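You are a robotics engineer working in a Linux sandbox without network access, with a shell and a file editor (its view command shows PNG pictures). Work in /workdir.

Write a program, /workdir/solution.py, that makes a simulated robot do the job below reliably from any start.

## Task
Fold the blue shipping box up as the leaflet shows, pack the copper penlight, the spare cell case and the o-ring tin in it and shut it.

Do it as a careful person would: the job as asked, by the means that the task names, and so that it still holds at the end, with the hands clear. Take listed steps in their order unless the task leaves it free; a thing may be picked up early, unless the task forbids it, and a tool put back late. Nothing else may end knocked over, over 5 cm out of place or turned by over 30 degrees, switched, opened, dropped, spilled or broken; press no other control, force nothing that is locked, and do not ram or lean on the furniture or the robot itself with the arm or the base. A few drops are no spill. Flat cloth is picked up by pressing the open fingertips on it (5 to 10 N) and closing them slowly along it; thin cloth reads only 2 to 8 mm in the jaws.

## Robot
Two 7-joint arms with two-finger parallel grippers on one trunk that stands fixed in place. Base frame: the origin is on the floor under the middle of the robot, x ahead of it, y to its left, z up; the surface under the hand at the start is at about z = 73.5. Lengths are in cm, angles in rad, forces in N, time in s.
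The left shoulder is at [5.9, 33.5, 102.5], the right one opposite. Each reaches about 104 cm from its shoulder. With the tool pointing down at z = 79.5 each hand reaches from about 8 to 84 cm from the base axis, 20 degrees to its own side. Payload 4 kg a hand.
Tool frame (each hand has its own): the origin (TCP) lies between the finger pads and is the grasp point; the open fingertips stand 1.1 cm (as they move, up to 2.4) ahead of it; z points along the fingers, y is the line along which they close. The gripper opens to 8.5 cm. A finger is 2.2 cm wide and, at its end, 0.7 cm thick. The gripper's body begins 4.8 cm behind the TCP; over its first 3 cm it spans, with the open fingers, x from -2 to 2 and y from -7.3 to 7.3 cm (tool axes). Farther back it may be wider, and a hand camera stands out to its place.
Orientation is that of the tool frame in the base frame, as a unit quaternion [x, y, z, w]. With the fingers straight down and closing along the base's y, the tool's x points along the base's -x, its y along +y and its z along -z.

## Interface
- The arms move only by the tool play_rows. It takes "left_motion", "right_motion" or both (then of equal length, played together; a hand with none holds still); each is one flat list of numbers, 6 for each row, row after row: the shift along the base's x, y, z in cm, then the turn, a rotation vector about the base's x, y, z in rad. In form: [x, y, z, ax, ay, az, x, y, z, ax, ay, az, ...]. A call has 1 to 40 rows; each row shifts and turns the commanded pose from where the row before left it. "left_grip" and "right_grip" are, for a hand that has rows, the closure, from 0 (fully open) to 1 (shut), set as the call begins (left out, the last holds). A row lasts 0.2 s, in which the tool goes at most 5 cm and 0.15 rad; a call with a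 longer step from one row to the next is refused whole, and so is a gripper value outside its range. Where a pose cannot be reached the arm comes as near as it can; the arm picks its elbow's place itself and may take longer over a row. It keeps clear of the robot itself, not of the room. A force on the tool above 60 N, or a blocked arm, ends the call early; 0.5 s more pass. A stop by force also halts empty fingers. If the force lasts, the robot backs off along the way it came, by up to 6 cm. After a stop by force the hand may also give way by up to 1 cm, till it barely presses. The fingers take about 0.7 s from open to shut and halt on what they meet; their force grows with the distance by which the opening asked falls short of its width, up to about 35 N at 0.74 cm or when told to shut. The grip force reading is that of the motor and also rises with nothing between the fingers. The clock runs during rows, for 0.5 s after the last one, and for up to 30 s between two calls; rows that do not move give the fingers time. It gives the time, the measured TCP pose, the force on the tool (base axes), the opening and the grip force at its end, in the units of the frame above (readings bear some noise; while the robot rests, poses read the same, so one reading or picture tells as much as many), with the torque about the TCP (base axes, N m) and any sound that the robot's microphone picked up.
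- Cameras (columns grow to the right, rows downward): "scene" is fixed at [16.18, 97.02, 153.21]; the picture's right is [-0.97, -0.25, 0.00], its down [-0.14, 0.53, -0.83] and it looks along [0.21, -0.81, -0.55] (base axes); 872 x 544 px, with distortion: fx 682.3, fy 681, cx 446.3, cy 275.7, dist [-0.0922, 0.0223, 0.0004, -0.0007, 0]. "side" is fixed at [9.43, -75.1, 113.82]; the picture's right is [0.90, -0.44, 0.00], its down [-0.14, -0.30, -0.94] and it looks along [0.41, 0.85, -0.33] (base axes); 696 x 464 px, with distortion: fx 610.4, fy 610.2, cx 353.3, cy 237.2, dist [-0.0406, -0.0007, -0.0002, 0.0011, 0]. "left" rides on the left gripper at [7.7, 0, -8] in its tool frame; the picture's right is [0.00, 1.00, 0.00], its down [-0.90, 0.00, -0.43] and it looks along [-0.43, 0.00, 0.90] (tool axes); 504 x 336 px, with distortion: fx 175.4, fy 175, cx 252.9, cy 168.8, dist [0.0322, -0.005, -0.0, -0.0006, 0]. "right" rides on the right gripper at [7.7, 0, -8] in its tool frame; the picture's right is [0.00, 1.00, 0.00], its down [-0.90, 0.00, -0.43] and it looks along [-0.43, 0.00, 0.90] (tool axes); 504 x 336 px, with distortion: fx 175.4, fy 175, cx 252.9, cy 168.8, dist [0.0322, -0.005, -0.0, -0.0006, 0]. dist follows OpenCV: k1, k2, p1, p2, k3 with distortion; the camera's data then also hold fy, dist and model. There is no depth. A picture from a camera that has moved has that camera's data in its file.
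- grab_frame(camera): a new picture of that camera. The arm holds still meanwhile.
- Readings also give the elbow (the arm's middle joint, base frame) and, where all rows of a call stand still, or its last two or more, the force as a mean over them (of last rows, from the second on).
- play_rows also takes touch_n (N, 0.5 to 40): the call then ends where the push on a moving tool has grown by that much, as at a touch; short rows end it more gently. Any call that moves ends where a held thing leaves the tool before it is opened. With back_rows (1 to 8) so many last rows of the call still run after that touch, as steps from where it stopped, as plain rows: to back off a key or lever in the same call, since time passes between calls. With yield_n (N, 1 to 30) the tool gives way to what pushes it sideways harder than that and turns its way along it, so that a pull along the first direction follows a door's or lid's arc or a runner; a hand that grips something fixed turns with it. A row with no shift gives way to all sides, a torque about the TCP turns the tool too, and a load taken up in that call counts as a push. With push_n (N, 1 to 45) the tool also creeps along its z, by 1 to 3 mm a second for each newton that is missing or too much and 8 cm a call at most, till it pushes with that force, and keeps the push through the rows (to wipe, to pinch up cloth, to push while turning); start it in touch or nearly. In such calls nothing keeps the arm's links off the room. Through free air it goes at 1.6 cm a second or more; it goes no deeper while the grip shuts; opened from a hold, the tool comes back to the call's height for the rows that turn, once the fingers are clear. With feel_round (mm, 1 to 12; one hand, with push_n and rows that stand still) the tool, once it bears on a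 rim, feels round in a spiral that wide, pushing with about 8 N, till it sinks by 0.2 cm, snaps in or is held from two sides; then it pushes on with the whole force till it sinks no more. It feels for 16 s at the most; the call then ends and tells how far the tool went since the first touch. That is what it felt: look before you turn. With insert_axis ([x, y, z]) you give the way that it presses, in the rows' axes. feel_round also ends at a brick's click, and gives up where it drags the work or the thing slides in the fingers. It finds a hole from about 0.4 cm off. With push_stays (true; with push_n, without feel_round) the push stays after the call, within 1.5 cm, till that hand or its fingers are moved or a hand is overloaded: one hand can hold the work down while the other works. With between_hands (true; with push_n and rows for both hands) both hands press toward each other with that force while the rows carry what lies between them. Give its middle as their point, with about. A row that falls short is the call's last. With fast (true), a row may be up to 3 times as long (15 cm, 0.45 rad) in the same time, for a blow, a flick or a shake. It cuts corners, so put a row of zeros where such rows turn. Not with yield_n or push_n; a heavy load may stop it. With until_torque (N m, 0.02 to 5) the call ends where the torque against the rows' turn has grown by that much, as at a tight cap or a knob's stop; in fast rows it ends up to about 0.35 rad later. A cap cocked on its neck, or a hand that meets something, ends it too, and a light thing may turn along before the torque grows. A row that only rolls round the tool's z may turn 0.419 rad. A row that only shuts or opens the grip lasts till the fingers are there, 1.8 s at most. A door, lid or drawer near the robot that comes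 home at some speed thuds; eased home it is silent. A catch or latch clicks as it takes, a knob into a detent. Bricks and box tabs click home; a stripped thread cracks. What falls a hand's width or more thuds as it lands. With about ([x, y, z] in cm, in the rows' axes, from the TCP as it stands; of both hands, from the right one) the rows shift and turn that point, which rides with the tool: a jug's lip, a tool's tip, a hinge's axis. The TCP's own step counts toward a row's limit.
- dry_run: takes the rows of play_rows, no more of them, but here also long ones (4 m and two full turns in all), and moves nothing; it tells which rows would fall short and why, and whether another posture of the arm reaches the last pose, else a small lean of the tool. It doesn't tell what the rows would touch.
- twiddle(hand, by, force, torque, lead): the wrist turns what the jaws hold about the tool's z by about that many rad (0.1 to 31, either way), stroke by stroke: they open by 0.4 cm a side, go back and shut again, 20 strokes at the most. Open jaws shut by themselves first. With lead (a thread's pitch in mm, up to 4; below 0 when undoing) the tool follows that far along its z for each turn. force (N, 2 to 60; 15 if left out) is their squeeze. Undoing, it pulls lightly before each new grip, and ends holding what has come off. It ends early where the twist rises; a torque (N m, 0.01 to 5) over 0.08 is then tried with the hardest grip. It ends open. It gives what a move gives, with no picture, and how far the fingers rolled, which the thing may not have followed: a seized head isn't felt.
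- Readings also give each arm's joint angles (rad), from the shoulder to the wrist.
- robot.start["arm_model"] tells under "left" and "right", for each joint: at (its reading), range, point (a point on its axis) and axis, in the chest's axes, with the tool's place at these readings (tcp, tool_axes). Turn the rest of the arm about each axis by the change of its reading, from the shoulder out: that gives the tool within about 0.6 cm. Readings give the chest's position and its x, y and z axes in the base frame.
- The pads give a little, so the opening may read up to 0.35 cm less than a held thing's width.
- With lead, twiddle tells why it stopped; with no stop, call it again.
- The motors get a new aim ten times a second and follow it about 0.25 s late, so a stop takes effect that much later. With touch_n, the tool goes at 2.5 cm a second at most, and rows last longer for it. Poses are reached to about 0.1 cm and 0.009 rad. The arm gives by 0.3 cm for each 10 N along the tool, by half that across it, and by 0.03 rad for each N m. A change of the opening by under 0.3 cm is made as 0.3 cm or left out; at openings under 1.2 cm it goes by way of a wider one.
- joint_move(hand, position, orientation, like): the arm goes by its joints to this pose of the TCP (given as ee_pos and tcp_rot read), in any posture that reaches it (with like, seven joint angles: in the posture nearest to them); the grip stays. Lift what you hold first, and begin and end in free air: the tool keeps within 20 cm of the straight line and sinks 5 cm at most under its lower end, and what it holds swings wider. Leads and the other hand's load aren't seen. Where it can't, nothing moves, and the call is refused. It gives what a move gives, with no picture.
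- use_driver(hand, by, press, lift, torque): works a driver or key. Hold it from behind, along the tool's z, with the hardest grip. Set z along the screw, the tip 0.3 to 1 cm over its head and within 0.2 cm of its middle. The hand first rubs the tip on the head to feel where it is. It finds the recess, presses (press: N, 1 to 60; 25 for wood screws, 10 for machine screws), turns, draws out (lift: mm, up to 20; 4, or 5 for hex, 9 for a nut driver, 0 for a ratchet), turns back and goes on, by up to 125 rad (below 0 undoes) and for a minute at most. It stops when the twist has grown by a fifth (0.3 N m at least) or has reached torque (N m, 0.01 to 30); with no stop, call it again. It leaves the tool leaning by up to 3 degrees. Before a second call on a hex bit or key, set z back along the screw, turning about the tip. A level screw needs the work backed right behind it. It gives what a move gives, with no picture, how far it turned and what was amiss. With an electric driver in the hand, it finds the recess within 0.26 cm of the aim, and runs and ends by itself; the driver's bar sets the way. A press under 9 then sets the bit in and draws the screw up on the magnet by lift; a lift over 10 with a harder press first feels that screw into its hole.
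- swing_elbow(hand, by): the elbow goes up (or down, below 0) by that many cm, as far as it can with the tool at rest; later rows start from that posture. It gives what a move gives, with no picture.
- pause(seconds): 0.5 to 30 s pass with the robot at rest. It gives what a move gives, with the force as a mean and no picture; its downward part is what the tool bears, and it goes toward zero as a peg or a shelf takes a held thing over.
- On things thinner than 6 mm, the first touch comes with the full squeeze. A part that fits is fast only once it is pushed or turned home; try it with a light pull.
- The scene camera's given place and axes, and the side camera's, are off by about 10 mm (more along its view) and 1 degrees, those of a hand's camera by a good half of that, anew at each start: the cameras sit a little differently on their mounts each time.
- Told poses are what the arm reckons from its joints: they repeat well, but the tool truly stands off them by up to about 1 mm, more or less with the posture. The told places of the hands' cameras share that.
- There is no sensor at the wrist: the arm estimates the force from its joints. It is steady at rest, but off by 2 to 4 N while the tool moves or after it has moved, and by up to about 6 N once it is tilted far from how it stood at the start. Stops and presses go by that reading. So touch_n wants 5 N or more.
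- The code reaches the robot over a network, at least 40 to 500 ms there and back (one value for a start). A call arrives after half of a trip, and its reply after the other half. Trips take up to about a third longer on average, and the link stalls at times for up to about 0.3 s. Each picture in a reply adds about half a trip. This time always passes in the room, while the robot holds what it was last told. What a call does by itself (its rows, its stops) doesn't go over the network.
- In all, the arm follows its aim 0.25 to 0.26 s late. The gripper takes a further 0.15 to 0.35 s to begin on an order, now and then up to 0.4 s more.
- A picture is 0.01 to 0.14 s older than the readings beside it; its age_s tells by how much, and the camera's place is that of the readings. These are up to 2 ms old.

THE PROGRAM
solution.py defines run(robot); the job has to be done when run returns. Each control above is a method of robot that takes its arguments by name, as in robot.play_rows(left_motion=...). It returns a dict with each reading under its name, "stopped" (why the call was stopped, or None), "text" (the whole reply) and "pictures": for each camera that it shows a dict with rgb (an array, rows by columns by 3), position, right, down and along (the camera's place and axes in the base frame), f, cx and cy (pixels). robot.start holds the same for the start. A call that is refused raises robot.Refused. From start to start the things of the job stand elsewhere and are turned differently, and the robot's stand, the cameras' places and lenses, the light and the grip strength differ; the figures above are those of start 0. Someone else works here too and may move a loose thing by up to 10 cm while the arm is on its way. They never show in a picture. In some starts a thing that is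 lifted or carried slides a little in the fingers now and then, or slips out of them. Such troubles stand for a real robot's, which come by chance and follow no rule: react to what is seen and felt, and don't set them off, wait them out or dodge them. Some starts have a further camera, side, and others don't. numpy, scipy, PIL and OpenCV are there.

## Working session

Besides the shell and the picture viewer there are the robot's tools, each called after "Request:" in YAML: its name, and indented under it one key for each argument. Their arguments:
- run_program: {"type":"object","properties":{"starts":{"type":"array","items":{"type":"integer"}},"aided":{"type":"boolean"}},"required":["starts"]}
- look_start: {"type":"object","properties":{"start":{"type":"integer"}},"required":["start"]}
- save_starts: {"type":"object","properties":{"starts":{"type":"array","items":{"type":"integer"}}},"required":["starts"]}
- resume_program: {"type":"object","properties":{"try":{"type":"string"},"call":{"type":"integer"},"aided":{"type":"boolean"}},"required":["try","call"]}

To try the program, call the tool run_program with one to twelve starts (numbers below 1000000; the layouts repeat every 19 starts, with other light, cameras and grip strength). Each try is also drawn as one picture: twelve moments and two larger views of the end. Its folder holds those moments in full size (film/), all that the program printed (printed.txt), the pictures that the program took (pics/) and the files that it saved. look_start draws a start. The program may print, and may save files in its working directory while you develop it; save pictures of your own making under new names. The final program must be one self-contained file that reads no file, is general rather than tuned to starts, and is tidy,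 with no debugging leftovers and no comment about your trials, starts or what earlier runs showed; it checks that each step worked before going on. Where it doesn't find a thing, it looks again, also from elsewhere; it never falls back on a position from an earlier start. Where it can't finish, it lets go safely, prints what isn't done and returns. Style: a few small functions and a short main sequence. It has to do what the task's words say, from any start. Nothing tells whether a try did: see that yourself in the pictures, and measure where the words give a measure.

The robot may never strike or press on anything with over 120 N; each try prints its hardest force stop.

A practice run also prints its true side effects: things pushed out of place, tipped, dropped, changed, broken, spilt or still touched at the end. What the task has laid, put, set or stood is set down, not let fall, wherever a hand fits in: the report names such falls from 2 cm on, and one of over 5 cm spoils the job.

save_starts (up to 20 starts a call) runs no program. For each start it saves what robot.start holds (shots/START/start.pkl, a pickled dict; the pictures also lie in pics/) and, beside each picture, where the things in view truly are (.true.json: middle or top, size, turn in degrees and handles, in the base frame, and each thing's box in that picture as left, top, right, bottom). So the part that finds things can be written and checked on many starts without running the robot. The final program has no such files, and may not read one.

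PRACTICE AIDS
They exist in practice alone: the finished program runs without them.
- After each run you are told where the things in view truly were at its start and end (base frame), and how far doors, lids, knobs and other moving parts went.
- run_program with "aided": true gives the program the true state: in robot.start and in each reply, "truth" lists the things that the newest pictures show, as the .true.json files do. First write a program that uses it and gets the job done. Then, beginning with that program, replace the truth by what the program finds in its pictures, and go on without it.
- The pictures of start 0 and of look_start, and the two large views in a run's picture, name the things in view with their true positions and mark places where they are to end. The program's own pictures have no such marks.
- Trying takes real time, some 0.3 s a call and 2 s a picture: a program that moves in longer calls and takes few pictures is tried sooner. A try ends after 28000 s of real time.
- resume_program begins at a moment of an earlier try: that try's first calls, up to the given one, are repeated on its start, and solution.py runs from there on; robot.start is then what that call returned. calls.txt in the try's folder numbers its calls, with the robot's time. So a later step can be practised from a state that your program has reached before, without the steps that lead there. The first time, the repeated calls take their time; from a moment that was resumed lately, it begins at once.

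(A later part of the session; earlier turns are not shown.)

Request:
run_program:
  starts: [7]
  aided: true

```text
start 7: the program ran to its end; ended at 83 s after 47 calls; force stops 0; side effects: none; picture: runs/003_start7/film.png
truly, at the start (base frame, cm): blue shipping box middle [44.4, -1.7, 73.6], turned -91.0 degrees; copper penlight middle [54.6, 16.9, 74.5], turned 6.0 degrees; blue shipping box inside top [44.5, -1.7, 73.8], turned -91.0 degrees; spare cell case middle [58.6, -24.8, 74.4], turned -50.0 degrees; o-ring tin middle [32.0, -28.5, 74.4], turned -46.0 degrees; blue shipping box left back ear middle [53.1, 9.7, 73.6], turned to 0.0 degrees (shut 90.0, open 0.0); yellow fuse middle [50.5, 29.5, 75.6], turned -90.0 degrees; blue shipping box left side middle [44.6, 9.9, 73.6], turned to 0.0 degrees (shut 90.0, open 0.0); blue shipping box left lid wing middle [61.5, 8.4, 73.6], turned to 0.0 degrees (shut 90.0, open 0.0); fuse stand middle [50.5, 29.5, 74.2], turned -90.0 degrees; ribbed parts rest middle [45.0, -41.5, 74.1], turned -90.0 degrees; lamp thumb nut middle [46.5, -55.0, 82.3], turned -90.0 degrees; pack cell middle [37.6, 30.8, 77.1], turned -90.0 degrees; burnt board middle [55.5, -41.5, 74.9], turned -90.0 degrees; blue shipping box left front ear middle [35.9, 10.0, 73.6], turned to -0.0 degrees (shut 90.0, open 0.0); blue shipping box back wall middle [52.9, -1.9, 73.6], turned to -0.0 degrees (shut 90.0, open 0.0)
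truly, at the end (base frame, cm): blue shipping box middle [44.4, -1.7, 73.6], turned -91.0 degrees; copper penlight middle [54.6, 16.9, 74.5], turned 6.0 degrees; spare cell case middle [58.6, -24.8, 74.4], turned -50.0 degrees; o-ring tin middle [32.0, -28.5, 74.4], turned -46.0 degrees; blue shipping box right side middle [44.1, -13.3, 73.6], turned to 0.0 degrees (shut 90.0, open 0.0); blue shipping box left side middle [44.6, 9.9, 73.6], turned to 0.0 degrees (shut 90.0, open 0.0); blue shipping box back wall middle [52.9, -1.9, 73.6], turned to -0.0 degrees (shut 90.0, open 0.0); blue shipping box right back ear middle [52.6, -13.4, 73.6], turned to 0.0 degrees (shut 90.0, open 0.0); blue shipping box front wall middle [35.8, -1.5, 73.6], turned to -0.0 degrees (shut 90.0, open 0.0); blue shipping box left back ear middle [53.1, 9.7, 73.6], turned to 0.0 degrees (shut 90.0, open 0.0); blue shipping box right front ear middle [35.4, -13.1, 73.6], turned to -0.0 degrees (shut 90.0, open 0.0); blue shipping box left front ear middle [35.9, 10.0, 73.6], turned to -0.0 degrees (shut 90.0, open 0.0); blue shipping box wall top middle [33.0, -1.5, 73.6], turned to -0.0 degrees (shut 90.0, open 0.0); blue shipping box inner wall middle [30.4, -1.4, 73.6], turned to -0.0 degrees (shut 90.0, open 0.0); yellow fuse middle [50.5, 29.5, 75.6], turned -90.0 degrees; fuse stand middle [50.5, 29.5, 74.2], turned -90.0 degrees
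truly, parts that move: blue shipping box left back ear turns from 90 (shut) to 0 (open) degrees: 0 at the start, 0 to 0 on the way, 0 at the end; blue shipping box left side turns from 90 (shut) to 0 (open) degrees: 0 at the start, 0 to 0 on the way, 0 at the end; blue shipping box left lid wing turns from 90 (shut) to 0 (open) degrees: 0 at the start, 0 to 0 on the way, 0 at the end; blue shipping box left front ear turns from 90 (shut) to 0 (open) degrees: -0 at the start, -0 to -0 on the way, -0 at the end; blue shipping box back wall turns from 90 (shut) to 0 (open) degrees: -0 at the start, -0 to -0 on the way, -0 at the end; blue shipping box right side turns from 90 (shut) to 0 (open) degrees: 0 at the start, 0 to 0 on the way, 0 at the end; blue shipping box right back ear turns from 90 (shut) to 0 (open) degrees: 0 at the start, 0 to 0 on the way, 0 at the end; blue shipping box front wall turns from 90 (shut) to 0 (open) degrees: -0 at the start, -0 to -0 on the way, -0 at the end
 left front ear -0.0, left side 0.0, right back ear 0.0, right front ear -0.0, right lid wing 0.0, right side 0.0, wall top -0.0
rel 90 t 37.5 l [-0.04 15.75  5.05] err [-0.04  0.25  2.05] F [-0.8 -2.  -0.9]
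     | ([44.4, -1.7, 73.6], -91.0, 0) back wall -0.0, front wall -0.0, inner wall -0.0, left back ear 0.0, left front ear -0.0, left side 0.0, right back ear 0.0, right front ear -0.0, right side 0.0, wall top -0.0
     | ([44.4, -1.7, 73.6], -91.0, 0) back wall -0.0, front wall -0.0, inner wall -0.0, left back ear 0.0, left front ear -0.0, left side 0.0, right back ear 0.0, right front ear -0.0, right side 0.0, wall top -0.0
arc 110 t 51.4 l [-0.08  9.52  5.04] err [-0.09  0.21  2.04] F [-0.2 -0.9 -0.5]
     | ([44.4, -1.7, 73.6], -91.0, 0) back wall -0.0, front wall -0.0, inner wall -0.0, left back ear 0.0, left front ear -0.0, left side 0.0, right back ear 0.0, right front ear -0.0, right lid wing 0.0, right side 0.0, wall top -0.0
rel 110 t 54.0 l [-0.04 15.72  5.06] err [-0.04  0.22  2.06] F [-1.5 -2.1 -0.3]
     | ([44.4, -1.7, 73.6], -91.0, 0) back wall -0.0, front wall -0.0, inner wall -0.0, left back ear 0.0, left front ear -0.0, left side 0.0, right back ear 0.0, right front ear -0.0, right side 0.0, wall top -0.0
     | ([44.4, -1.7, 73.6], -91.0, 0) back wall -0.0, front wall -0.0, inner wall -0.0, left back ear 0.0, left front ear -0.0, left side 0.0, right back ear 0.0, right front ear -0.0, right side 0.0, wall top -0.0
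arc 125 t 68.3 l [-0.05  8.56  5.08] err [-0.05  0.26  2.08] F [ 0.  -1.5 -0.3]
     | ([44.4, -1.7, 73.6], -91.0, 0) back wall -0.0, front wall -0.0, inner wall -0.0, left back ear 0.0, left front ear -0.0, left side 0.0, right back ear 0.0, right front ear -0.0, right lid wing 0.0, right side 0.0, wall top -0.0
rel 125 t 71.1 l [ 0.01 15.75  4.99] err [0.01 0.25 1.99] F [ 0.4 -0.9 -0.3]
     | ([44.4, -1.7, 73.6], -91.0, 0) back wall -0.0, front wall -0.0, inner wall -0.0, left back ear 0.0, left front ear -0.0, left side 0.0, right back ear 0.0, right front ear -0.0, right side 0.0, wall top -0.0
     | ([44.4, -1.7, 73.6], -91.0, 0) back wall -0.0, front wall -0.0, inner wall -0.0, left back ear 0.0, left front ear -0.0, left side 0.0, right back ear 0.0, right front ear -0.0, right side 0.0, wall top -0.0
     | ([44.4, -1.7, 73.6], -91.0, 0) back wall -0.0, front wall -0.0, inner wall -0.0, left back ear 0.0, left front ear -0.0, left side 0.0, right back ear 0.0, right front ear -0.0, right side 0.0, wall top -0.0
```

```bash
cd /workdir; cat $(ls -d runs/* | tail -1)/printed.txt
```

```text
     | ([44.4, -1.7, 73.6], -91.0, 0) back wall -0.0, left back ear 0.0, left front ear -0.0, left lid wing 0.0, left side 0.0
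  !! left hand out of reach, approached as far as the arm can row 12 (row 12: joint 6, 7 at its end (1 is at the shoulder); short by 0.4 cm and 0.017 rad)
  !! right hand out of reach, approached as far as the arm can row 12 (row 12: joint 7 at its end (1 is at the shoulder); short by 1.0 cm and 0.052 rad)
above t 4.0 l [ 0.11 16.04  6.24] err [0.11 0.05 0.24] F [ 0.7 -1.5  0.2] r [ 0.14 -4.8   5.65] err [ 0.12 -0.77  0.67] F [-0.5  1.1  0.2]
  !! right hand out of reach, approached as far as the arm can row 2 (row 2: joint 7 at its end (1 is at the shoulder); short by 0.5 cm and 0.0 rad)
press 1.2 t 5.0 r [ 0.09 -4.76  4.18] err [ 0.06 -0.73  3.  ] F [-0.2  0.7  0. ]
press 0.9 t 6.3 r [ 0.11 -4.79  3.92] err [ 0.08 -0.76  3.04] F [-0.9  0.3  0.2]
press 0.7 t 7.5 r [ 0.11 -4.77  3.72] err [ 0.08 -0.74  3.04] F [0.5 1.4 1.1]
press 0.5 t 8.7 r [ 0.09 -4.74  3.55] err [ 0.06 -0.71  3.07] F [-1.   1.   1.4]
press 0.4 t 10.0 r [ 0.11 -4.76  3.44] err [ 0.08 -0.73  3.06] F [-0.7  1.8  0.9]
  !! left hand out of reach, approached as far as the arm can row 5 (row 5: joint 7 at its end (1 is at the shoulder); short by 0.9 cm and 0.017 rad)
down 0.5 t 11.6 l [-0.1  16.03  2.51] err [-0.1   0.23  2.01] F [-0.1 -2.3 -0.5]
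down 0.2 t 12.8 l [-0.11 16.    2.22] err [-0.11  0.2   2.02] F [-0.1 -2.3 -0.1]
down 0.1 t 14.1 l [-0.07 16.01  2.11] err [-0.07  0.21  2.01] F [-0.3 -2.2  0.1]
down 0 t 15.3 l [-0.11 16.01  2.03] err [-0.11  0.21  2.03] F [-0.6 -1.9  0.1]
down -0.1 t 16.6 l [-0.08 16.01  1.92] err [-0.08  0.21  2.02] F [ 0.  -1.6 -0.3]
down 0.05 t 17.8 l [-0.1  16.02  2.05] err [-0.1   0.22  2.  ] F [ 0.1 -1.7 -0.5]
in 15.3 t 19.0 l [-0.05 15.55  2.08] err [-0.05  0.25  2.03] F [-0.4 -1.6 -0.2]
in 15.2 t 20.2 l [-0.1  15.44  2.08] err [-0.1   0.24  2.03] F [ 0.  -1.4 -1. ]
in 15.1 t 21.5 l [-0.07 15.31  2.09] err [-0.08  0.21  2.04] F [ 0.3 -1.6 -0.4]
in 15.0 t 22.7 l [-0.03 15.24  2.09] err [-0.04  0.24  2.04] F [-0.4 -1.5 -0.6]
in 14.9 t 24.0 l [-0.   15.13  2.09] err [-0.    0.23  2.04] F [ 0.1 -1.7 -0.1]
     | ([44.4, -1.7, 73.6], -91.0, 0) back wall -0.0, front wall -0.0, inner wall -0.0, left back ear 0.0, left front ear -0.0, left side 0.0, right back ear 0.0, right front ear -0.0, right side 0.0, wall top -0.0
arc 5 t 25.6 l [-0.08 15.13  2.52] err [-0.08  0.25  2.06] F [-0.4 -2.7 -0.6]
     | ([44.4, -1.7, 73.6], -91.0, 0) back wall -0.0, front wall -0.0, inner wall -0.0, left back ear 0.0, left front ear -0.0, left side 0.0, right back ear 0.0, right front ear -0.0, right side 0.0, wall top -0.0
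arc 10 t 26.8 l [-0.05 15.03  2.92] err [-0.05  0.2   2.06] F [ 0.6 -1.4  0. ]
     | ([44.4, -1.7, 73.6], -91.0, 0) back wall -0.0, front wall -0.0, inner wall -0.0, left back ear 0.0, left front ear -0.0, left side 0.0, right back ear 0.0, right front ear -0.0, right side 0.0, wall top -0.0
arc 20 t 28.3 l [-0.08 14.84  3.69] err [-0.08  0.22  2.05] F [ 0.5 -0.6 -0.1]
     | ([44.4, -1.7, 73.6], -91.0, 0) back wall -0.0, front wall -0.0, inner wall -0.0, left back ear 0.0, left front ear -0.0, left side 0.0, right back ear 0.0, right front ear -0.0, right side 0.0, wall top -0.0
arc 30 t 29.5 l [-0.05 14.5   3.92] err [-0.05  0.22  2.01] F [-0.4 -0.6  1.6]
     | ([44.4, -1.7, 73.6], -91.0, 0) back wall -0.0, front wall -0.0, inner wall -0.0, left back ear 0.0, left front ear -0.0, left side 0.0, right back ear 0.0, right front ear -0.0, right side 0.0, wall top -0.0
arc 45 t 31.1 l [-0.02 13.76  4.77] err [-0.02  0.22  2.09] F [ 0.6 -1.1 -0.8]
     | ([44.4, -1.7, 73.6], -91.0, 0) back wall -0.0, front wall -0.0, inner wall -0.0, left back ear 0.0, left front ear -0.0, left side 0.0, right back ear 0.0, right front ear -0.0, right lid wing 0.0, right side 0.0, wall top -0.0
arc 60 t 32.8 l [-0.1  12.83  5.35] err [-0.1   0.26  2.08] F [-0.4 -1.2 -1.4]
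     | ([44.4, -1.7, 73.6], -91.0, 0) back wall -0.0, front wall -0.0, inner wall -0.0, left back ear 0.0, left front ear -0.0, left side 0.0, right back ear 0.0, right front ear -0.0, right lid wing 0.0, right side 0.0, wall top -0.0
     | ([44.4, -1.7, 73.6], -91.0, 0) back wall -0.0, front wall -0.0, inner wall -0.0, left back ear 0.0, left front ear -0.0, left side 0.0, right back ear 0.0, right front ear -0.0, right lid wing 0.0, right side 0.0, wall top -0.0
arc 90 t 35.0 l [-0.04 10.59  5.03] err [-0.04  0.19  2.03] F [-1.  -1.6 -0.9]
     | ([44.4, -1.7, 73.6], -91.0, 0) back wall -0.0, front wall -0.0, inner wall -0.0, left back ear 0.0, left front ear -0.0, left side 0.0, right back ear 0.0, right front ear -0.0, right lid wing 0.0, right side 0.0, wall top -0.0
rel 90 t 37.5 l [-0.04 15.75  5.05] err [-0.04  0.25  2.05] F [-0.8 -2.  -0.9]
     | ([44.4, -1.7, 73.6], -91.0, 0) back wall -0.0, front wall -0.0, inner wall -0.0, left back ear 0.0, left front ear -0.0, left side 0.0, right back ear 0.0, right front ear -0.0, right side 0.0, wall top -0.0
     | ([44.4, -1.7, 73.6], -91.0, 0) back wall -0.0, front wall -0.0, inner wall -0.0, left back ear 0.0, left front ear -0.0, left side 0.0, right back ear 0.0, right front ear -0.0, right side 0.0, wall top -0.0
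arc 110 t 51.4 l [-0.08  9.52  5.04] err [-0.09  0.21  2.04] F [-0.2 -0.9 -0.5]
     | ([44.4, -1.7, 73.6], -91.0, 0) back wall -0.0, front wall -0.0, inner wall -0.0, left back ear 0.0, left front ear -0.0, left side 0.0, right back ear 0.0, right front ear -0.0, right lid wing 0.0, right side 0.0, wall top -0.0
rel 110 t 54.0 l [-0.04 15.72  5.06] err [-0.04  0.22  2.06] F [-1.5 -2.1 -0.3]
     | ([44.4, -1.7, 73.6], -91.0, 0) back wall -0.0, front wall -0.0, inner wall -0.0, left back ear 0.0, left front ear -0.0, left side 0.0, right back ear 0.0, right front ear -0.0, right side 0.0, wall top -0.0
     | ([44.4, -1.7, 73.6], -91.0, 0) back wall -0.0, front wall -0.0, inner wall -0.0, left back ear 0.0, left front ear -0.0, left side 0.0, right back ear 0.0, right front ear -0.0, right side 0.0, wall top -0.0
arc 125 t 68.3 l [-0.05  8.56  5.08] err [-0.05  0.26  2.08] F [ 0.  -1.5 -0.3]
     | ([44.4, -1.7, 73.6], -91.0, 0) back wall -0.0, front wall -0.0, inner wall -0.0, left back ear 0.0, left front ear -0.0, left side 0.0, right back ear 0.0, right front ear -0.0, right lid wing 0.0, right side 0.0, wall top -0.0
rel 125 t 71.1 l [ 0.01 15.75  4.99] err [0.01 0.25 1.99] F [ 0.4 -0.9 -0.3]
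     | ([44.4, -1.7, 73.6], -91.0, 0) back wall -0.0, front wall -0.0, inner wall -0.0, left back ear 0.0, left front ear -0.0, left side 0.0, right back ear 0.0, right front ear -0.0, right side 0.0, wall top -0.0
     | ([44.4, -1.7, 73.6], -91.0, 0) back wall -0.0, front wall -0.0, inner wall -0.0, left back ear 0.0, left front ear -0.0, left side 0.0, right back ear 0.0, right front ear -0.0, right side 0.0, wall top -0.0
     | ([44.4, -1.7, 73.6], -91.0, 0) back wall -0.0, front wall -0.0, inner wall -0.0, left back ear 0.0, left front ear -0.0, left side 0.0, right back ear 0.0, right front ear -0.0, right side 0.0, wall top -0.0
```

```bash
cd /workdir
cat > xlib.py <<'E'
import numpy as np, json
from scipy.spatial.transform import Rotation as Rot
np.set_printoptions(precision=2,suppress=True,linewidth=200)
DOWN = Rot.from_quat([0,1,0,0])
TABLE=73.5
rad=np.radians
def log(*a):
    with open('log.txt','a') as f: print(*a,file=f)
def fmt(v,n=2): return ','.join(f'{x:.{n}f}' for x in v)
def tip(w): return 1.1+np.sqrt(5.75**2-(3.7-(8.54-w)/2)**2)-4.4
def rz(d): return Rot.from_rotvec([0,0,rad(d)])
def cos(d): return np.cos(rad(d))
def sin(d): return np.sin(rad(d))
def P(x,y,z,yaw=0,lx=0,ly=0,ox=0,oy=0): return np.array([x,y,z,yaw,lx,ly,ox,oy],float)
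SH={'left side':'LS','right side':'RS','left front ear':'LFE','right front ear':'RFE','left back ear':'LBE','right back ear':'RBE','front wall':'FW','wall top':'TOP','inner wall':'IW','back wall':'BW','lid':'LID','lid flap':'FLAP','left lid wing':'LW','right lid wing':'RW'}
class X:
    def __init__(s,robot,box=None):
        s.r=robot; s.o=st=robot.start; s.n=0
        s.w={h:st[h+'_width'] for h in ('left','right')}
        s.T={}; s.upd(st); s.pose={}; s.par={}
        for h in s.w: s.pose[h]=(np.array(st[h+'_ee_pos']),Rot.from_quat(st[h+'_tcp_rot']))
        if 'box' not in s.T and box is None: s.look('left','right')
        s.frame(box)
    def upd(s,o):
        s.fresh={t['name'].replace('blue shipping box','').strip() or 'box':t for t in o.get('truth',[])}
        s.T.update(s.fresh)
    def frame(s,box=None):
        if box is None: b=s.T['box']; box=(b['centre'][0],b['centre'][1],b['yaw']+90)
        s.c=np.array([box[0],box[1],TABLE]); s.R=rz(box[2]); s.yaw=box[2]
        for h in s.w: s.par[h]=s.params(h)
    def params(s,h):
        p,Rw=s.pose[h]; R=s.R.inv()*Rw*DOWN.inv(); up=R.apply([0,0,1]); a=np.degrees(np.arccos(min(1,up[2])))
        l=up[:2]/max(1e-9,np.hypot(*up[:2]))*a
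        yaw=np.degrees((Rot.from_rotvec(rad([-l[1],l[0],0])).inv()*R).as_rotvec()[2])
        yaw=(yaw+s.yaw+35)%360-35-s.yaw if h=='left' else (yaw+s.yaw-35)%360-325-s.yaw
        return P(*s.R.inv().apply(p+Rw.apply([0,0,tip(s.w[h])])-s.c),yaw,*l)
    def world(s,h,q):
        Rw=s.R*Rot.from_rotvec(rad([-q[5],q[4],0]))*rz(q[3])*DOWN
        return s.c+s.R.apply(q[:3])-Rw.apply([q[6],q[7],tip(s.w[h])]),Rw
    def where(s,h):
        R=Rot.from_quat(s.o[h+'_tcp_rot'])
        return s.R.inv().apply(np.array(s.o[h+'_ee_pos'])+R.apply([*s.par[h][6:],tip(s.o[h+'_width'])])-s.c)
    def force(s,h): return s.R.inv().apply(s.o[h+'_wrist_force'])
    def move(s,left=None,right=None,v=3.0,lw=None,rw=None,hold=0,tag=None,**kw):
        Q={h:(p if isinstance(p,list) else [p]) for h,p in (('left',left),('right',right)) if p is not None}
        for h,w in (('left',lw),('right',rw)):
            if w is not None:
                s.w[h]=w; kw[h+'_grip']=float(np.clip(1-w/8.5,0,1)); Q.setdefault(h,[s.par[h]])
        n=max(len(p) for p in Q.values()); rows={h:[] for h in Q}
        for i in range(n):
            G={h:p[min(i,len(p)-1)] for h,p in Q.items()}
            for k in range(1,200):
                W={h:[s.pose[h]]+[s.world(h,s.par[h]+(G[h]-s.par[h])*j/k) for j in range(1,k+1)] for h in G}
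                D={h:[np.r_[b[0]-a[0],(b[1]*a[1].inv()).as_rotvec()] for a,b in zip(w,w[1:])] for h,w in W.items()}
                if all(np.linalg.norm(d[:3])<4.8 and np.linalg.norm(d[3:])<.145 for h in D for d in D[h]) and all(np.linalg.norm((G[h]-s.par[h])[:3])/k<=v for h in G): break
            for h in G: rows[h]+=D[h]; s.pose[h]=W[h][-1]; s.par[h]=G[h]
        for h in Q: rows[h]+=[np.zeros(6)]*hold
        N=len(next(iter(rows.values())))
        for a in range(0,N,40):
            s.o=o=s.r.play_rows(**{h+'_motion':[float(x) for x in np.ravel(rows[h][a:a+40])] for h in Q},**kw); s.n+=1
            s.upd(o); short=False
            for k in o:
                if not k.startswith(('left_','right_','chest','left joints','right joints')) and k not in('text','time','truth','pictures') and o[k]: log('  !!',k,o[k]); short|='out of reach' in k
            if o['stopped'] or short or 'push_n' in kw:
                for h in Q: s.pose[h]=(np.array(o[h+'_ee_pos']),Rot.from_quat(o[h+'_tcp_rot'])); s.par[h]=s.params(h)
                break
        if tag is not None: log(f'[{s.n}]',tag,*[f"{h[0]}:{fmt(s.where(h))} F {fmt(s.force(h),0)} w{o[h+'_width']:.1f}" for h in Q],s.angles(s.fresh))
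        return o
    def angles(s,F):
        b=F.get('box'); t=''
        if b:
            d=s.R.inv().apply(np.array(b['centre'])-s.c)-[0,0,.1]; dy=(b['yaw']+90-s.yaw+180)%360-180
            if np.abs(d).max()>.12 or abs(dy)>.6 or b['tilt']: t=f"box {fmt(d,1)} {dy:.0f} tilt{b['tilt']} "
        return '| '+t+' '.join(f"{v}={F[k]['now']:.0f}" for k,v in SH.items() if k in F and abs(F[k]['now'])>.6)
    def look(s,*cams,tag=''):
        F={}
        for c in cams: s.upd(s.r.grab_frame(camera=c)); F.update(s.fresh); s.n+=1
        log(f'[{s.n}]  look',tag,s.angles(F))
    def pause(s,t): s.o=s.r.pause(seconds=t); s.upd(s.o); s.n+=1; log(f'[{s.n}]  pause',t,s.angles(s.fresh))
E
cat > e1.py <<'E'
def run(robot):
    x=X(robot)
    L=lambda y,z:P(0,y,z,270); R=lambda y,z:P(0,y,z,-270,0,-25)
    x.move(left=[L(20,20),L(16,6)],right=[R(-16,20),R(-4,5)],lw=0,rw=0,hold=2,tag='above')
    for z in (0.9,0.7,0.5,0.3):
        x.move(right=R(-4,z),v=1,hold=2,tag=f'press {z}')
    for z in (0.3,0.1,0,-0.1,-.2,0.0):
        x.move(left=L(15.8,z),v=1,hold=2,tag=f'down {z}')
    for y in (15.2,15.1,15.0,14.9):
        x.move(left=L(y,0.0),v=.5,hold=2,tag=f'in {y}')
    x.look('left')
    for a in (5,10,20,30,45,60):
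        r=4.65
        x.move(left=L(9.15+1.1+r*cos(a),r*sin(a)*(1 if a<25 else 0.8)),v=.5,hold=2,tag=f'arc {a}')
    x.look('left','right')
    for a in (60,90,110,125):
        z=3.0
        y=9.15+1.1+0.15+z/np.tan(rad(a))
        x.move(left=L(y,z),v=.7,hold=2,tag=f'arc {a}')
        x.move(left=L(15.5,z),v=1,hold=2,tag=f'rel {a}')
        x.pause(5)
    x.look('scene','right')
E
cat xlib.py e1.py > solution.py; cat > last.sh <<'E'
#!/bin/bash
ls -d /workdir/runs/* | tail -${1:-1}
E
chmod +x last.sh
```

```text
(no output)
```

Request:
run_program:
  starts: [7]
  aided: true

```text
start 7: the program ran to its end; ended at 80 s after 39 calls; force stops 0; side effects: box is still touched; picture: runs/004_start7/film.png
truly, at the start (base frame, cm): blue shipping box middle [44.4, -1.7, 73.6], turned -91.0 degrees; copper penlight middle [54.6, 16.9, 74.5], turned 6.0 degrees; blue shipping box inside top [44.5, -1.7, 73.8], turned -91.0 degrees; spare cell case middle [58.6, -24.8, 74.4], turned -50.0 degrees; o-ring tin middle [32.0, -28.5, 74.4], turned -46.0 degrees; blue shipping box left back ear middle [53.1, 9.7, 73.6], turned to 0.0 degrees (shut 90.0, open 0.0); yellow fuse middle [50.5, 29.5, 75.6], turned -90.0 degrees; blue shipping box left side middle [44.6, 9.9, 73.6], turned to 0.0 degrees (shut 90.0, open 0.0); blue shipping box left lid wing middle [61.5, 8.4, 73.6], turned to 0.0 degrees (shut 90.0, open 0.0); fuse stand middle [50.5, 29.5, 74.2], turned -90.0 degrees; ribbed parts rest middle [45.0, -41.5, 74.1], turned -90.0 degrees; lamp thumb nut middle [46.5, -55.0, 82.3], turned -90.0 degrees; pack cell middle [37.6, 30.8, 77.1], turned -90.0 degrees; burnt board middle [55.5, -41.5, 74.9], turned -90.0 degrees; blue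 shipping box left front ear middle [35.9, 10.0, 73.6], turned to -0.0 degrees (shut 90.0, open 0.0); blue shipping box back wall middle [52.9, -1.9, 73.6], turned to -0.0 degrees (shut 90.0, open 0.0)
truly, at the end (base frame, cm): blue shipping box middle [44.4, -1.7, 73.6], turned -91.0 degrees; copper penlight middle [54.6, 16.9, 74.5], turned 6.0 degrees; blue shipping box inside top [44.5, -1.7, 73.8], turned -91.0 degrees; spare cell case middle [58.6, -24.8, 74.4], turned -50.0 degrees; o-ring tin middle [32.0, -28.5, 74.4], turned -46.0 degrees; blue shipping box left side middle [44.6, 9.8, 73.7], turned to 0.2 degrees (shut 90.0, open 0.0); blue shipping box right side middle [44.2, -13.3, 73.7], turned to 0.1 degrees (shut 90.0, open 0.0); blue shipping box back wall middle [52.9, -1.9, 73.6], turned to 0.0 degrees (shut 90.0, open 0.0); blue shipping box front wall middle [35.8, -1.6, 73.6], turned to 0.0 degrees (shut 90.0, open 0.0); blue shipping box left back ear middle [53.1, 9.7, 73.7], turned to 0.0 degrees (shut 90.0, open 0.0); blue shipping box left front ear middle [35.8, 10.0, 73.7], turned to -0.0 degrees (shut 90.0, open 0.0); blue shipping box right back ear middle [52.7, -13.4, 73.7], turned to 0.0 degrees (shut 90.0, open 0.0); blue shipping box right front ear middle [35.4, -13.1, 73.7], turned to -0.0 degrees (shut 90.0, open 0.0); blue shipping box wall top middle [33.0, -1.5, 73.7], turned to -0.0 degrees (shut 90.0, open 0.0); blue shipping box inner wall middle [30.4, -1.5, 73.7], turned to -0.0 degrees (shut 90.0, open 0.0); yellow fuse middle [50.5, 29.5, 75.6], turned -90.0 degrees
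truly, parts that move: blue shipping box left back ear turns from 90 (shut) to 0 (open) degrees: 0 at the start, 0 to 0 on the way, 0 at the end; blue shipping box left side turns from 90 (shut) to 0 (open) degrees: 0 at the start, 0 to 6.3 on the way, 0.2 at the end; blue shipping box left lid wing turns from 90 (shut) to 0 (open) degrees: 0 at the start, 0 to 0 on the way, 0 at the end; blue shipping box left front ear turns from 90 (shut) to 0 (open) degrees: -0 at the start, -0 to -0 on the way, -0 at the end; blue shipping box back wall turns from 90 (shut) to 0 (open) degrees: -0 at the start, -0 to -0 on the way, 0 at the end; blue shipping box right side turns from 90 (shut) to 0 (open) degrees: 0 at the start, 0 to 0.1 on the way, 0.1 at the end; blue shipping box front wall turns from 90 (shut) to 0 (open) degrees: -0 at the start, -0 to -0 on the way, 0 at the end; blue shipping box right back ear turns from 90 (shut) to 0 (open) degrees: 0 at the start, 0 to 0 on the way, 0 at the end
```

```bash
cd /workdir; cat $(./last.sh)/log.txt
```

```text
[2] above l:-0.05,15.94,5.87 F 0,-1,-0 w0.0 r:-0.15,-3.99,5.01 F -1,0,1 w0.0 | 
[3] press 0.9 r:-0.17,-3.95,0.94 F -1,0,1 w0.0 | 
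[4] press 0.7 r:-0.15,-3.95,0.75 F -1,1,0 w0.0 | 
[5] press 0.5 r:-0.13,-3.92,0.68 F -0,1,3 w0.0 | 
[6] press 0.3 r:-0.13,-3.92,0.67 F -1,0,7 w0.0 | 
[7] down 0.3 l:-0.05,15.84,0.17 F -1,-1,-0 w0.0 | 
[8] down 0.1 l:-0.03,15.84,-0.08 F -0,-1,0 w0.0 | 
[9] down 0 l:-0.00,15.82,-0.09 F 1,-1,2 w0.0 | 
[10] down -0.1 l:-0.00,15.82,-0.09 F 0,-1,5 w0.0 | 
[11] down -0.2 l:-0.00,15.82,-0.09 F -0,-0,7 w0.0 | 
[12] down 0.0 l:-0.00,15.82,-0.09 F 0,-1,3 w0.0 | 
[13] in 15.2 l:-0.01,15.31,-0.09 F 0,0,4 w0.0 | 
[14] in 15.1 l:-0.05,15.20,-0.10 F -1,0,4 w0.0 | 
[15] in 15.0 l:-0.04,15.09,-0.09 F -1,1,4 w0.0 | 
[16] in 14.9 l:-0.02,15.05,-0.09 F -2,2,4 w0.0 | 
[17]  look  | 
[18] arc 5 l:-0.12,15.00,0.15 F 0,1,-1 w0.0 | LS=3
[19] arc 10 l:-0.09,14.96,0.54 F -1,1,-2 w0.0 | LS=6
[20] arc 20 l:-0.04,14.63,1.40 F 0,-1,-0 w0.0 | 
[21] arc 30 l:-0.05,14.30,1.73 F -1,-1,-2 w0.0 | 
[22] arc 45 l:0.01,13.56,2.45 F 0,-2,-1 w0.0 | 
[23] arc 60 l:-0.02,12.62,3.06 F 0,-1,-1 w0.0 | 
[25]  look  | 
[26] arc 60 l:-0.06,12.14,2.83 F -0,-1,0 w0.0 | 
[27] rel 60 l:-0.06,15.51,2.83 F 0,-1,-1 w0.0 | 
[28]  pause 5 | 
[29] arc 90 l:-0.06,10.41,2.87 F 0,-1,-1 w0.0 | 
[30] rel 90 l:-0.08,15.43,2.90 F 0,-1,-0 w0.0 | 
[31]  pause 5 | 
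[32] arc 110 l:-0.03,9.25,2.86 F 0,-1,1 w0.0 | 
[33] rel 110 l:0.04,15.44,2.89 F -0,-1,1 w0.0 | 
[34]  pause 5 | 
[35] arc 125 l:-0.07,8.31,2.87 F -0,-1,-0 w0.0 | 
[36] rel 125 l:0.08,15.43,2.90 F 0,-2,-0 w0.0 | 
[37]  pause 5 | 
[39]  look  | 
```

```bash
cd /workdir; cat > e1.py <<'E'
def run(robot):
    x=X(robot,(44.4,-1.7,-1))
    L=lambda y,z,l=0:P(0,y,z,270,0,l,-1.1); R=lambda y,z:P(0,y,z,-270,0,-25)
    x.move(right=R(-4,-0.1),v=1,hold=2,tag=f'press')
    for y in (13.7,13.6,13.5):
        x.move(left=L(y,0.05),v=.5,hold=2,tag=f'in {y}')
    for a in (5,10,15,20,30,40,50,60):
        r=4.4
        x.move(left=L(9.15+r*cos(a),0.1+r*sin(a)),v=.5,hold=2,tag=f'arc {a}')
    x.look('left','right')
    x.move(left=L(15.5,4),v=.5,hold=2,tag=f'rel'); x.pause(3)
    x.move(left=[L(15.5,.6,40),L(12,.6,40),L(11.3,2,0)],v=.7,hold=2,tag=f'under')
    for a in (60,90,110,125):
        z=3.0
        y=9.15+0.15+z/np.tan(rad(a))
        x.move(left=L(y,z),v=.7,hold=2,tag=f'arc {a}')
        x.move(left=L(15.5,z),v=1,hold=2,tag=f'rel {a}')
        x.pause(5)
    x.look('scene','right')
E
cat xlib.py e1.py > solution.py
```

```text
(no output)
```

Request:
resume_program:
  try: "004_start7"
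  call: 17
  aided: true

```text
start 7: the program ran to its end; ended at 100 s after 31 calls; force stops 0; side effects: box is still touched; picture: runs/005_start7/film.png
truly, at the start (base frame, cm): blue shipping box middle [44.4, -1.7, 73.6], turned -91.0 degrees; copper penlight middle [54.6, 16.9, 74.5], turned 6.0 degrees; blue shipping box inside top [44.5, -1.7, 73.8], turned -91.0 degrees; spare cell case middle [58.6, -24.8, 74.4], turned -50.0 degrees; o-ring tin middle [32.0, -28.5, 74.4], turned -46.0 degrees; blue shipping box left back ear middle [53.1, 9.7, 73.6], turned to 0.0 degrees (shut 90.0, open 0.0); yellow fuse middle [50.5, 29.5, 75.6], turned -90.0 degrees; blue shipping box left side middle [44.6, 9.9, 73.6], turned to 0.0 degrees (shut 90.0, open 0.0); blue shipping box left lid wing middle [61.5, 8.4, 73.6], turned to 0.0 degrees (shut 90.0, open 0.0); fuse stand middle [50.5, 29.5, 74.2], turned -90.0 degrees; ribbed parts rest middle [45.0, -41.5, 74.1], turned -90.0 degrees; lamp thumb nut middle [46.5, -55.0, 82.3], turned -90.0 degrees; pack cell middle [37.6, 30.8, 77.1], turned -90.0 degrees; burnt board middle [55.5, -41.5, 74.9], turned -90.0 degrees; blue shipping box left front ear middle [35.9, 10.0, 73.6], turned to -0.0 degrees (shut 90.0, open 0.0); blue shipping box back wall middle [52.9, -1.9, 73.6], turned to -0.0 degrees (shut 90.0, open 0.0)
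truly, at the end (base frame, cm): blue shipping box middle [44.5, -1.7, 73.6], turned -91.0 degrees; copper penlight middle [54.6, 16.9, 74.5], turned 6.0 degrees; blue shipping box inside top [44.6, -1.7, 73.8], turned -91.0 degrees; spare cell case middle [58.6, -24.8, 74.4], turned -50.0 degrees; o-ring tin middle [32.0, -28.5, 74.4], turned -46.0 degrees; blue shipping box left side middle [44.7, 9.5, 75.0], turned to 33.2 degrees (shut 90.0, open 0.0); blue shipping box right side middle [44.3, -13.3, 73.7], turned to 0.1 degrees (shut 90.0, open 0.0); blue shipping box back wall middle [53.1, -1.9, 73.6], turned to 0.1 degrees (shut 90.0, open 0.0); blue shipping box front wall middle [35.9, -1.5, 73.7], turned to 0.0 degrees (shut 90.0, open 0.0); blue shipping box left back ear middle [53.2, 9.3, 75.0], turned to 0.0 degrees (shut 90.0, open 0.0); blue shipping box left front ear middle [36.0, 9.6, 75.0], turned to -0.0 degrees (shut 90.0, open 0.0); blue shipping box right back ear middle [52.8, -13.4, 73.7], turned to 0.1 degrees (shut 90.0, open 0.0); blue shipping box right front ear middle [35.5, -13.1, 73.7], turned to 0.0 degrees (shut 90.0, open 0.0); blue shipping box wall top middle [33.2, -1.5, 73.7], turned to -0.0 degrees (shut 90.0, open 0.0); blue shipping box inner wall middle [30.5, -1.4, 73.7], turned to -0.0 degrees (shut 90.0, open 0.0); yellow fuse middle [50.5, 29.5, 75.6], turned -90.0 degrees
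truly, parts that move: blue shipping box left back ear turns from 90 (shut) to 0 (open) degrees: 0 at the start, 0 to 0 on the way, 0 at the end; blue shipping box left side turns from 90 (shut) to 0 (open) degrees: 0 at the start, 0 to 69.2 on the way, 33.2 at the end; blue shipping box left lid wing turns from 90 (shut) to 0 (open) degrees: 0 at the start, 0 to 0 on the way, -0 at the end; blue shipping box left front ear turns from 90 (shut) to 0 (open) degrees: -0 at the start, -0 to -0 on the way, -0 at the end; blue shipping box back wall turns from 90 (shut) to 0 (open) degrees: -0 at the start, -0 to 0.1 on the way, 0.1 at the end; blue shipping box right side turns from 90 (shut) to 0 (open) degrees: 0 at the start, 0 to 0.1 on the way, 0.1 at the end; blue shipping box front wall turns from 90 (shut) to 0 (open) degrees: -0 at the start, -0 to -0 on the way, 0 at the end; blue shipping box right back ear turns from 90 (shut) to 0 (open) degrees: 0 at the start, 0 to 0.1 on the way, 0.1 at the end
```

```bash
cd /workdir; cat $(./last.sh)/log.txt
```

```text
[1] press r:-0.14,-3.96,0.63 F -6,-1,24 w0.0 | 
[2] in 13.7 l:-0.02,13.93,-0.08 F -0,6,2 w0.0 | 
[3] in 13.6 l:-0.02,13.93,-0.08 F -0,6,2 w0.0 | 
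[4] in 13.5 l:-0.02,13.92,-0.07 F -1,7,3 w0.0 | 
[5] arc 5 l:-0.02,13.90,0.25 F 1,6,-2 w0.0 | LS=4
[6] arc 10 l:-0.04,13.86,0.59 F 0,8,-1 w0.0 | LS=8
[7] arc 15 l:-0.05,13.79,0.94 F 1,8,-2 w0.0 | LS=12
[8] arc 20 l:-0.03,13.74,1.26 F 1,8,-1 w0.0 | LS=16
[9] arc 30 l:-0.04,13.43,2.09 F 1,8,-1 w0.0 | LS=27
[10] arc 40 l:-0.05,13.02,2.77 F 0,8,2 w0.0 | LS=36
[11] arc 50 l:-0.04,12.39,3.48 F -2,7,4 w0.0 | LS=48
[12] arc 60 l:-0.01,11.64,4.06 F -1,7,8 w0.0 | LS=59
[14]  look  | LS=59
[15] rel l:0.01,15.31,3.87 F 1,-2,0 w0.0 | LS=28
[16]  pause 3 | LS=28
[17] under l:-0.04,11.29,1.95 F -0,2,0 w0.0 | LS=64
[18] arc 60 l:-0.03,10.94,2.83 F -0,0,-2 w0.0 | LS=69
[19] rel 60 l:0.01,15.34,2.96 F 1,-3,-1 w0.0 | LS=34
[20]  pause 5 | LS=34
[21] arc 90 l:0.01,9.14,2.92 F -0,-1,-1 w0.0 | LS=34
[22] rel 90 l:0.04,15.34,2.93 F 1,-2,0 w0.0 | LS=33
[23]  pause 5 | LS=33
[24] arc 110 l:0.04,8.15,2.93 F 0,-0,-1 w0.0 | LS=33
[25] rel 110 l:0.10,15.40,2.93 F 1,-2,-1 w0.0 | LS=33
[26]  pause 5 | LS=33
[27] arc 125 l:0.10,7.14,2.92 F 0,-1,-2 w0.0 | LS=33
[28] rel 125 l:0.18,15.39,2.90 F -0,-2,-0 w0.0 | LS=33
[29]  pause 5 | LS=33
[31]  look  | LS=33
```

```bash
cd /workdir; cat > e1.py <<'E'
def run(robot):
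    x=X(robot,(44.5,-1.7,-1))
    L=lambda y,z,l=0:P(0,y,z,270,0,l,-1.1); R=lambda y,z:P(0,y,z,-270,0,-25)
    x.move(left=L(15,2))
    def A(a,r=3.5): return L(9.15+r*cos(a)+.15*sin(a),.15+r*sin(a)-.15*cos(a)+.1)
    for a in (90,110,130,150,170):
        x.move(left=[A(b) for b in range(50,a+1,10)],v=.7,hold=2,tag=f'arc {a}')
        if a==130: x.pause(5)
        x.move(left=[A(b) for b in range(a,30,-10)],v=1,hold=2,tag=f'rel {a}')
    x.pause(20)
    x.look('scene','right')
E
cat xlib.py e1.py > solution.py; tail -3 runs/005_start7/calls.txt
```

```text
46 99.7 s pause
47 100.0 s grab_frame
48 100.2 s grab_frame
```

Request:
resume_program:
  try: "005_start7"
  call: 37
  aided: true

```text
start 7: the program ran to its end; ended at 123 s after 15 calls; force stops 0; side effects: box is still touched; picture: runs/006_start7/film.png
truly, at the start (base frame, cm): blue shipping box middle [44.4, -1.7, 73.6], turned -91.0 degrees; copper penlight middle [54.6, 16.9, 74.5], turned 6.0 degrees; blue shipping box inside top [44.5, -1.7, 73.8], turned -91.0 degrees; spare cell case middle [58.6, -24.8, 74.4], turned -50.0 degrees; o-ring tin middle [32.0, -28.5, 74.4], turned -46.0 degrees; blue shipping box left back ear middle [53.1, 9.7, 73.6], turned to 0.0 degrees (shut 90.0, open 0.0); yellow fuse middle [50.5, 29.5, 75.6], turned -90.0 degrees; blue shipping box left side middle [44.6, 9.9, 73.6], turned to 0.0 degrees (shut 90.0, open 0.0); blue shipping box left lid wing middle [61.5, 8.4, 73.6], turned to 0.0 degrees (shut 90.0, open 0.0); fuse stand middle [50.5, 29.5, 74.2], turned -90.0 degrees; ribbed parts rest middle [45.0, -41.5, 74.1], turned -90.0 degrees; lamp thumb nut middle [46.5, -55.0, 82.3], turned -90.0 degrees; pack cell middle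 [37.6, 30.8, 77.1], turned -90.0 degrees; burnt board middle [55.5, -41.5, 74.9], turned -90.0 degrees; blue shipping box left front ear middle [35.9, 10.0, 73.6], turned to -0.0 degrees (shut 90.0, open 0.0); blue shipping box back wall middle [52.9, -1.9, 73.6], turned to -0.0 degrees (shut 90.0, open 0.0)
truly, at the end (base frame, cm): blue shipping box middle [44.5, -1.7, 73.6], turned -91.0 degrees; copper penlight middle [54.6, 16.9, 74.5], turned 6.0 degrees; blue shipping box inside top [44.7, -1.7, 73.8], turned -91.0 degrees; spare cell case middle [58.6, -24.8, 74.4], turned -50.0 degrees; o-ring tin middle [32.0, -28.5, 74.4], turned -46.0 degrees; blue shipping box left side middle [44.7, 7.7, 76.1], turned to 84.1 degrees (shut 90.0, open 0.0); blue shipping box right side middle [44.3, -13.3, 73.7], turned to 0.1 degrees (shut 90.0, open 0.0); blue shipping box left back ear middle [52.9, 8.7, 75.9], turned to -26.6 degrees (shut 90.0, open 0.0); blue shipping box left front ear middle [36.3, 9.2, 75.9], turned to -26.7 degrees (shut 90.0, open 0.0); blue shipping box back wall middle [53.1, -1.9, 73.6], turned to 0.1 degrees (shut 90.0, open 0.0); blue shipping box front wall middle [35.9, -1.5, 73.7], turned to 0.0 degrees (shut 90.0, open 0.0); blue shipping box right back ear middle [52.8, -13.4, 73.7], turned to 0.1 degrees (shut 90.0, open 0.0); blue shipping box right front ear middle [35.5, -13.1, 73.7], turned to 0.0 degrees (shut 90.0, open 0.0); blue shipping box wall top middle [33.2, -1.5, 73.7], turned to -0.0 degrees (shut 90.0, open 0.0); blue shipping box inner wall middle [30.5, -1.4, 73.7], turned to -0.0 degrees (shut 90.0, open 0.0); blue shipping box lid middle [61.1, -2.0, 73.7], turned to -0.1 degrees (shut 90.0, open 0.0)
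truly, parts that move: blue shipping box left back ear turns from 90 (shut) to 0 (open) degrees: 0 at the start, -36.9 to 0 on the way, -26.6 at the end; blue shipping box left side turns from 90 (shut) to 0 (open) degrees: 0 at the start, 0 to 150 on the way, 84.1 at the end; blue shipping box left lid wing turns from 90 (shut) to 0 (open) degrees: 0 at the start, 0 to 0 on the way, -0 at the end; blue shipping box left front ear turns from 90 (shut) to 0 (open) degrees: -0 at the start, -36.9 to -0 on the way, -26.7 at the end; blue shipping box back wall turns from 90 (shut) to 0 (open) degrees: -0 at the start, -0 to 0.2 on the way, 0.1 at the end; blue shipping box right side turns from 90 (shut) to 0 (open) degrees: 0 at the start, 0 to 0.1 on the way, 0.1 at the end; blue shipping box front wall turns from 90 (shut) to 0 (open) degrees: 0 at the start, 0 to 0 on the way, 0 at the end; blue shipping box right back ear turns from 90 (shut) to 0 (open) degrees: 0 at the start, 0 to 0.1 on the way, 0.1 at the end
```

```bash
cd /workdir; cat $(./last.sh)/log.txt
```

```text
[2] arc 90 l:0.03,9.32,3.75 F 1,2,2 w0.0 | LS=89
[3] rel 90 l:0.01,11.90,2.38 F 1,-0,-0 w0.0 | LS=56
[4] arc 110 l:0.06,8.09,3.62 F 1,1,2 w0.0 | LS=108
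[5] rel 110 l:0.01,11.90,2.40 F -1,-0,-0 w0.0 | LS=57
[6] arc 130 l:0.01,7.03,3.06 F 1,2,1 w0.0 | LS=127
[7]  pause 5 | LS=127
[8] rel 130 l:0.01,11.86,2.39 F -1,-1,-0 w0.0 | LS=74
[9] arc 150 l:0.03,6.33,2.42 F -1,4,6 w0.0 | LS=141 LFE=-13 LBE=-13
[10] rel 150 l:0.03,11.91,2.37 F 0,-0,-0 w0.0 | LS=78 LFE=-2 LBE=-2
[11] arc 170 l:0.07,5.99,1.95 F -3,8,20 w0.0 | LS=150 LFE=-37 LBE=-37
[12] rel 170 l:0.03,11.92,2.39 F 0,-0,0 w0.0 | LS=84 LFE=-27 LBE=-27
[13]  pause 20 | LS=84 LFE=-27 LBE=-27
[15]  look  | LS=84 LFE=-27 LBE=-27
```

```bash
cd /workdir
cat > e2.py <<'E'
HAND={1:'left',-1:'right'}
def mv(x,s,p,w=None,**kw):
    if w is not None: kw['lw' if s>0 else 'rw']=w
    return x.move(**{HAND[s]:p},**kw)
def hold(x,s):
    H=lambda z:P(0,s*3,z,s*180,0,s*20)
    mv(x,s,[H(8),H(1.5)],w=0); mv(x,s,H(-0.1),v=.6,tag='hold')
def unhold(x,s):
    mv(x,s,[P(0,s*3,8,s*180,0,s*20),P(0,s*16,8,s*180)])
def side(x,s,T=5):
    L=lambda y,z:P(0,s*y,z,s*180,0,0,0,s*.75)
    mv(x,s,[L(15,8),L(15,1)],w=0); mv(x,s,[L(14.7,0.05),L(13.55,.05)],v=.5,tag='edge')
    mv(x,s,[L(9.15+4.4*cos(a),.1+4.4*sin(a)) for a in range(10,61,10)],v=1,tag='lifted')
    A=lambda a,r=3.5:L(9.15+r*cos(a)+.15*sin(a),.25+r*sin(a)-.15*cos(a))
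    mv(x,s,[L(13.2,4),L(14.3,3),L(14.3,.8),L(12,1.2)]+[A(a) for a in range(60,136,15)],v=1.2,tag='over')
    x.pause(T)
    mv(x,s,[A(a) for a in (120,100,80,60)]+[L(13,4),L(13,8)],v=1.5,tag='rel')
def ear(x,s,e,w=3.0,deep=2.6):
    E=lambda u,v,z=2.8:P(e*(5.83+u),s*(9.7-v),z,s*180,0,s*10,0,s*w/2)
    mv(x,s,[E(3.3,-3.3,8),E(3.3,-3.3)],w=w)
    mv(x,s,[E(3.0,2.0)],v=1.2,tag='ear a')
    mv(x,s,[E(0,2.0),E(-deep,2.5)],v=1.2,hold=3,tag='ear b'); x.look(HAND[s])
    mv(x,s,[E(2.5,2.0),E(2.5,2,8)],v=1.5,tag='ear c')
E
cat > m.py <<'E'
def run(robot):
    x=X(robot)
    x.move(left=P(0,20,15,180),right=P(0,-18,15,-180),lw=0,rw=0)
    hold(x,-1); x.look('right'); side(x,1,3); unhold(x,-1); hold(x,1); x.look('left'); side(x,-1,20)
    ear(x,-1,-1); ear(x,-1,1,deep=3.2); x.look('left','scene')
E
cat xlib.py e2.py m.py > solution.py
```

```text
(no output)
```

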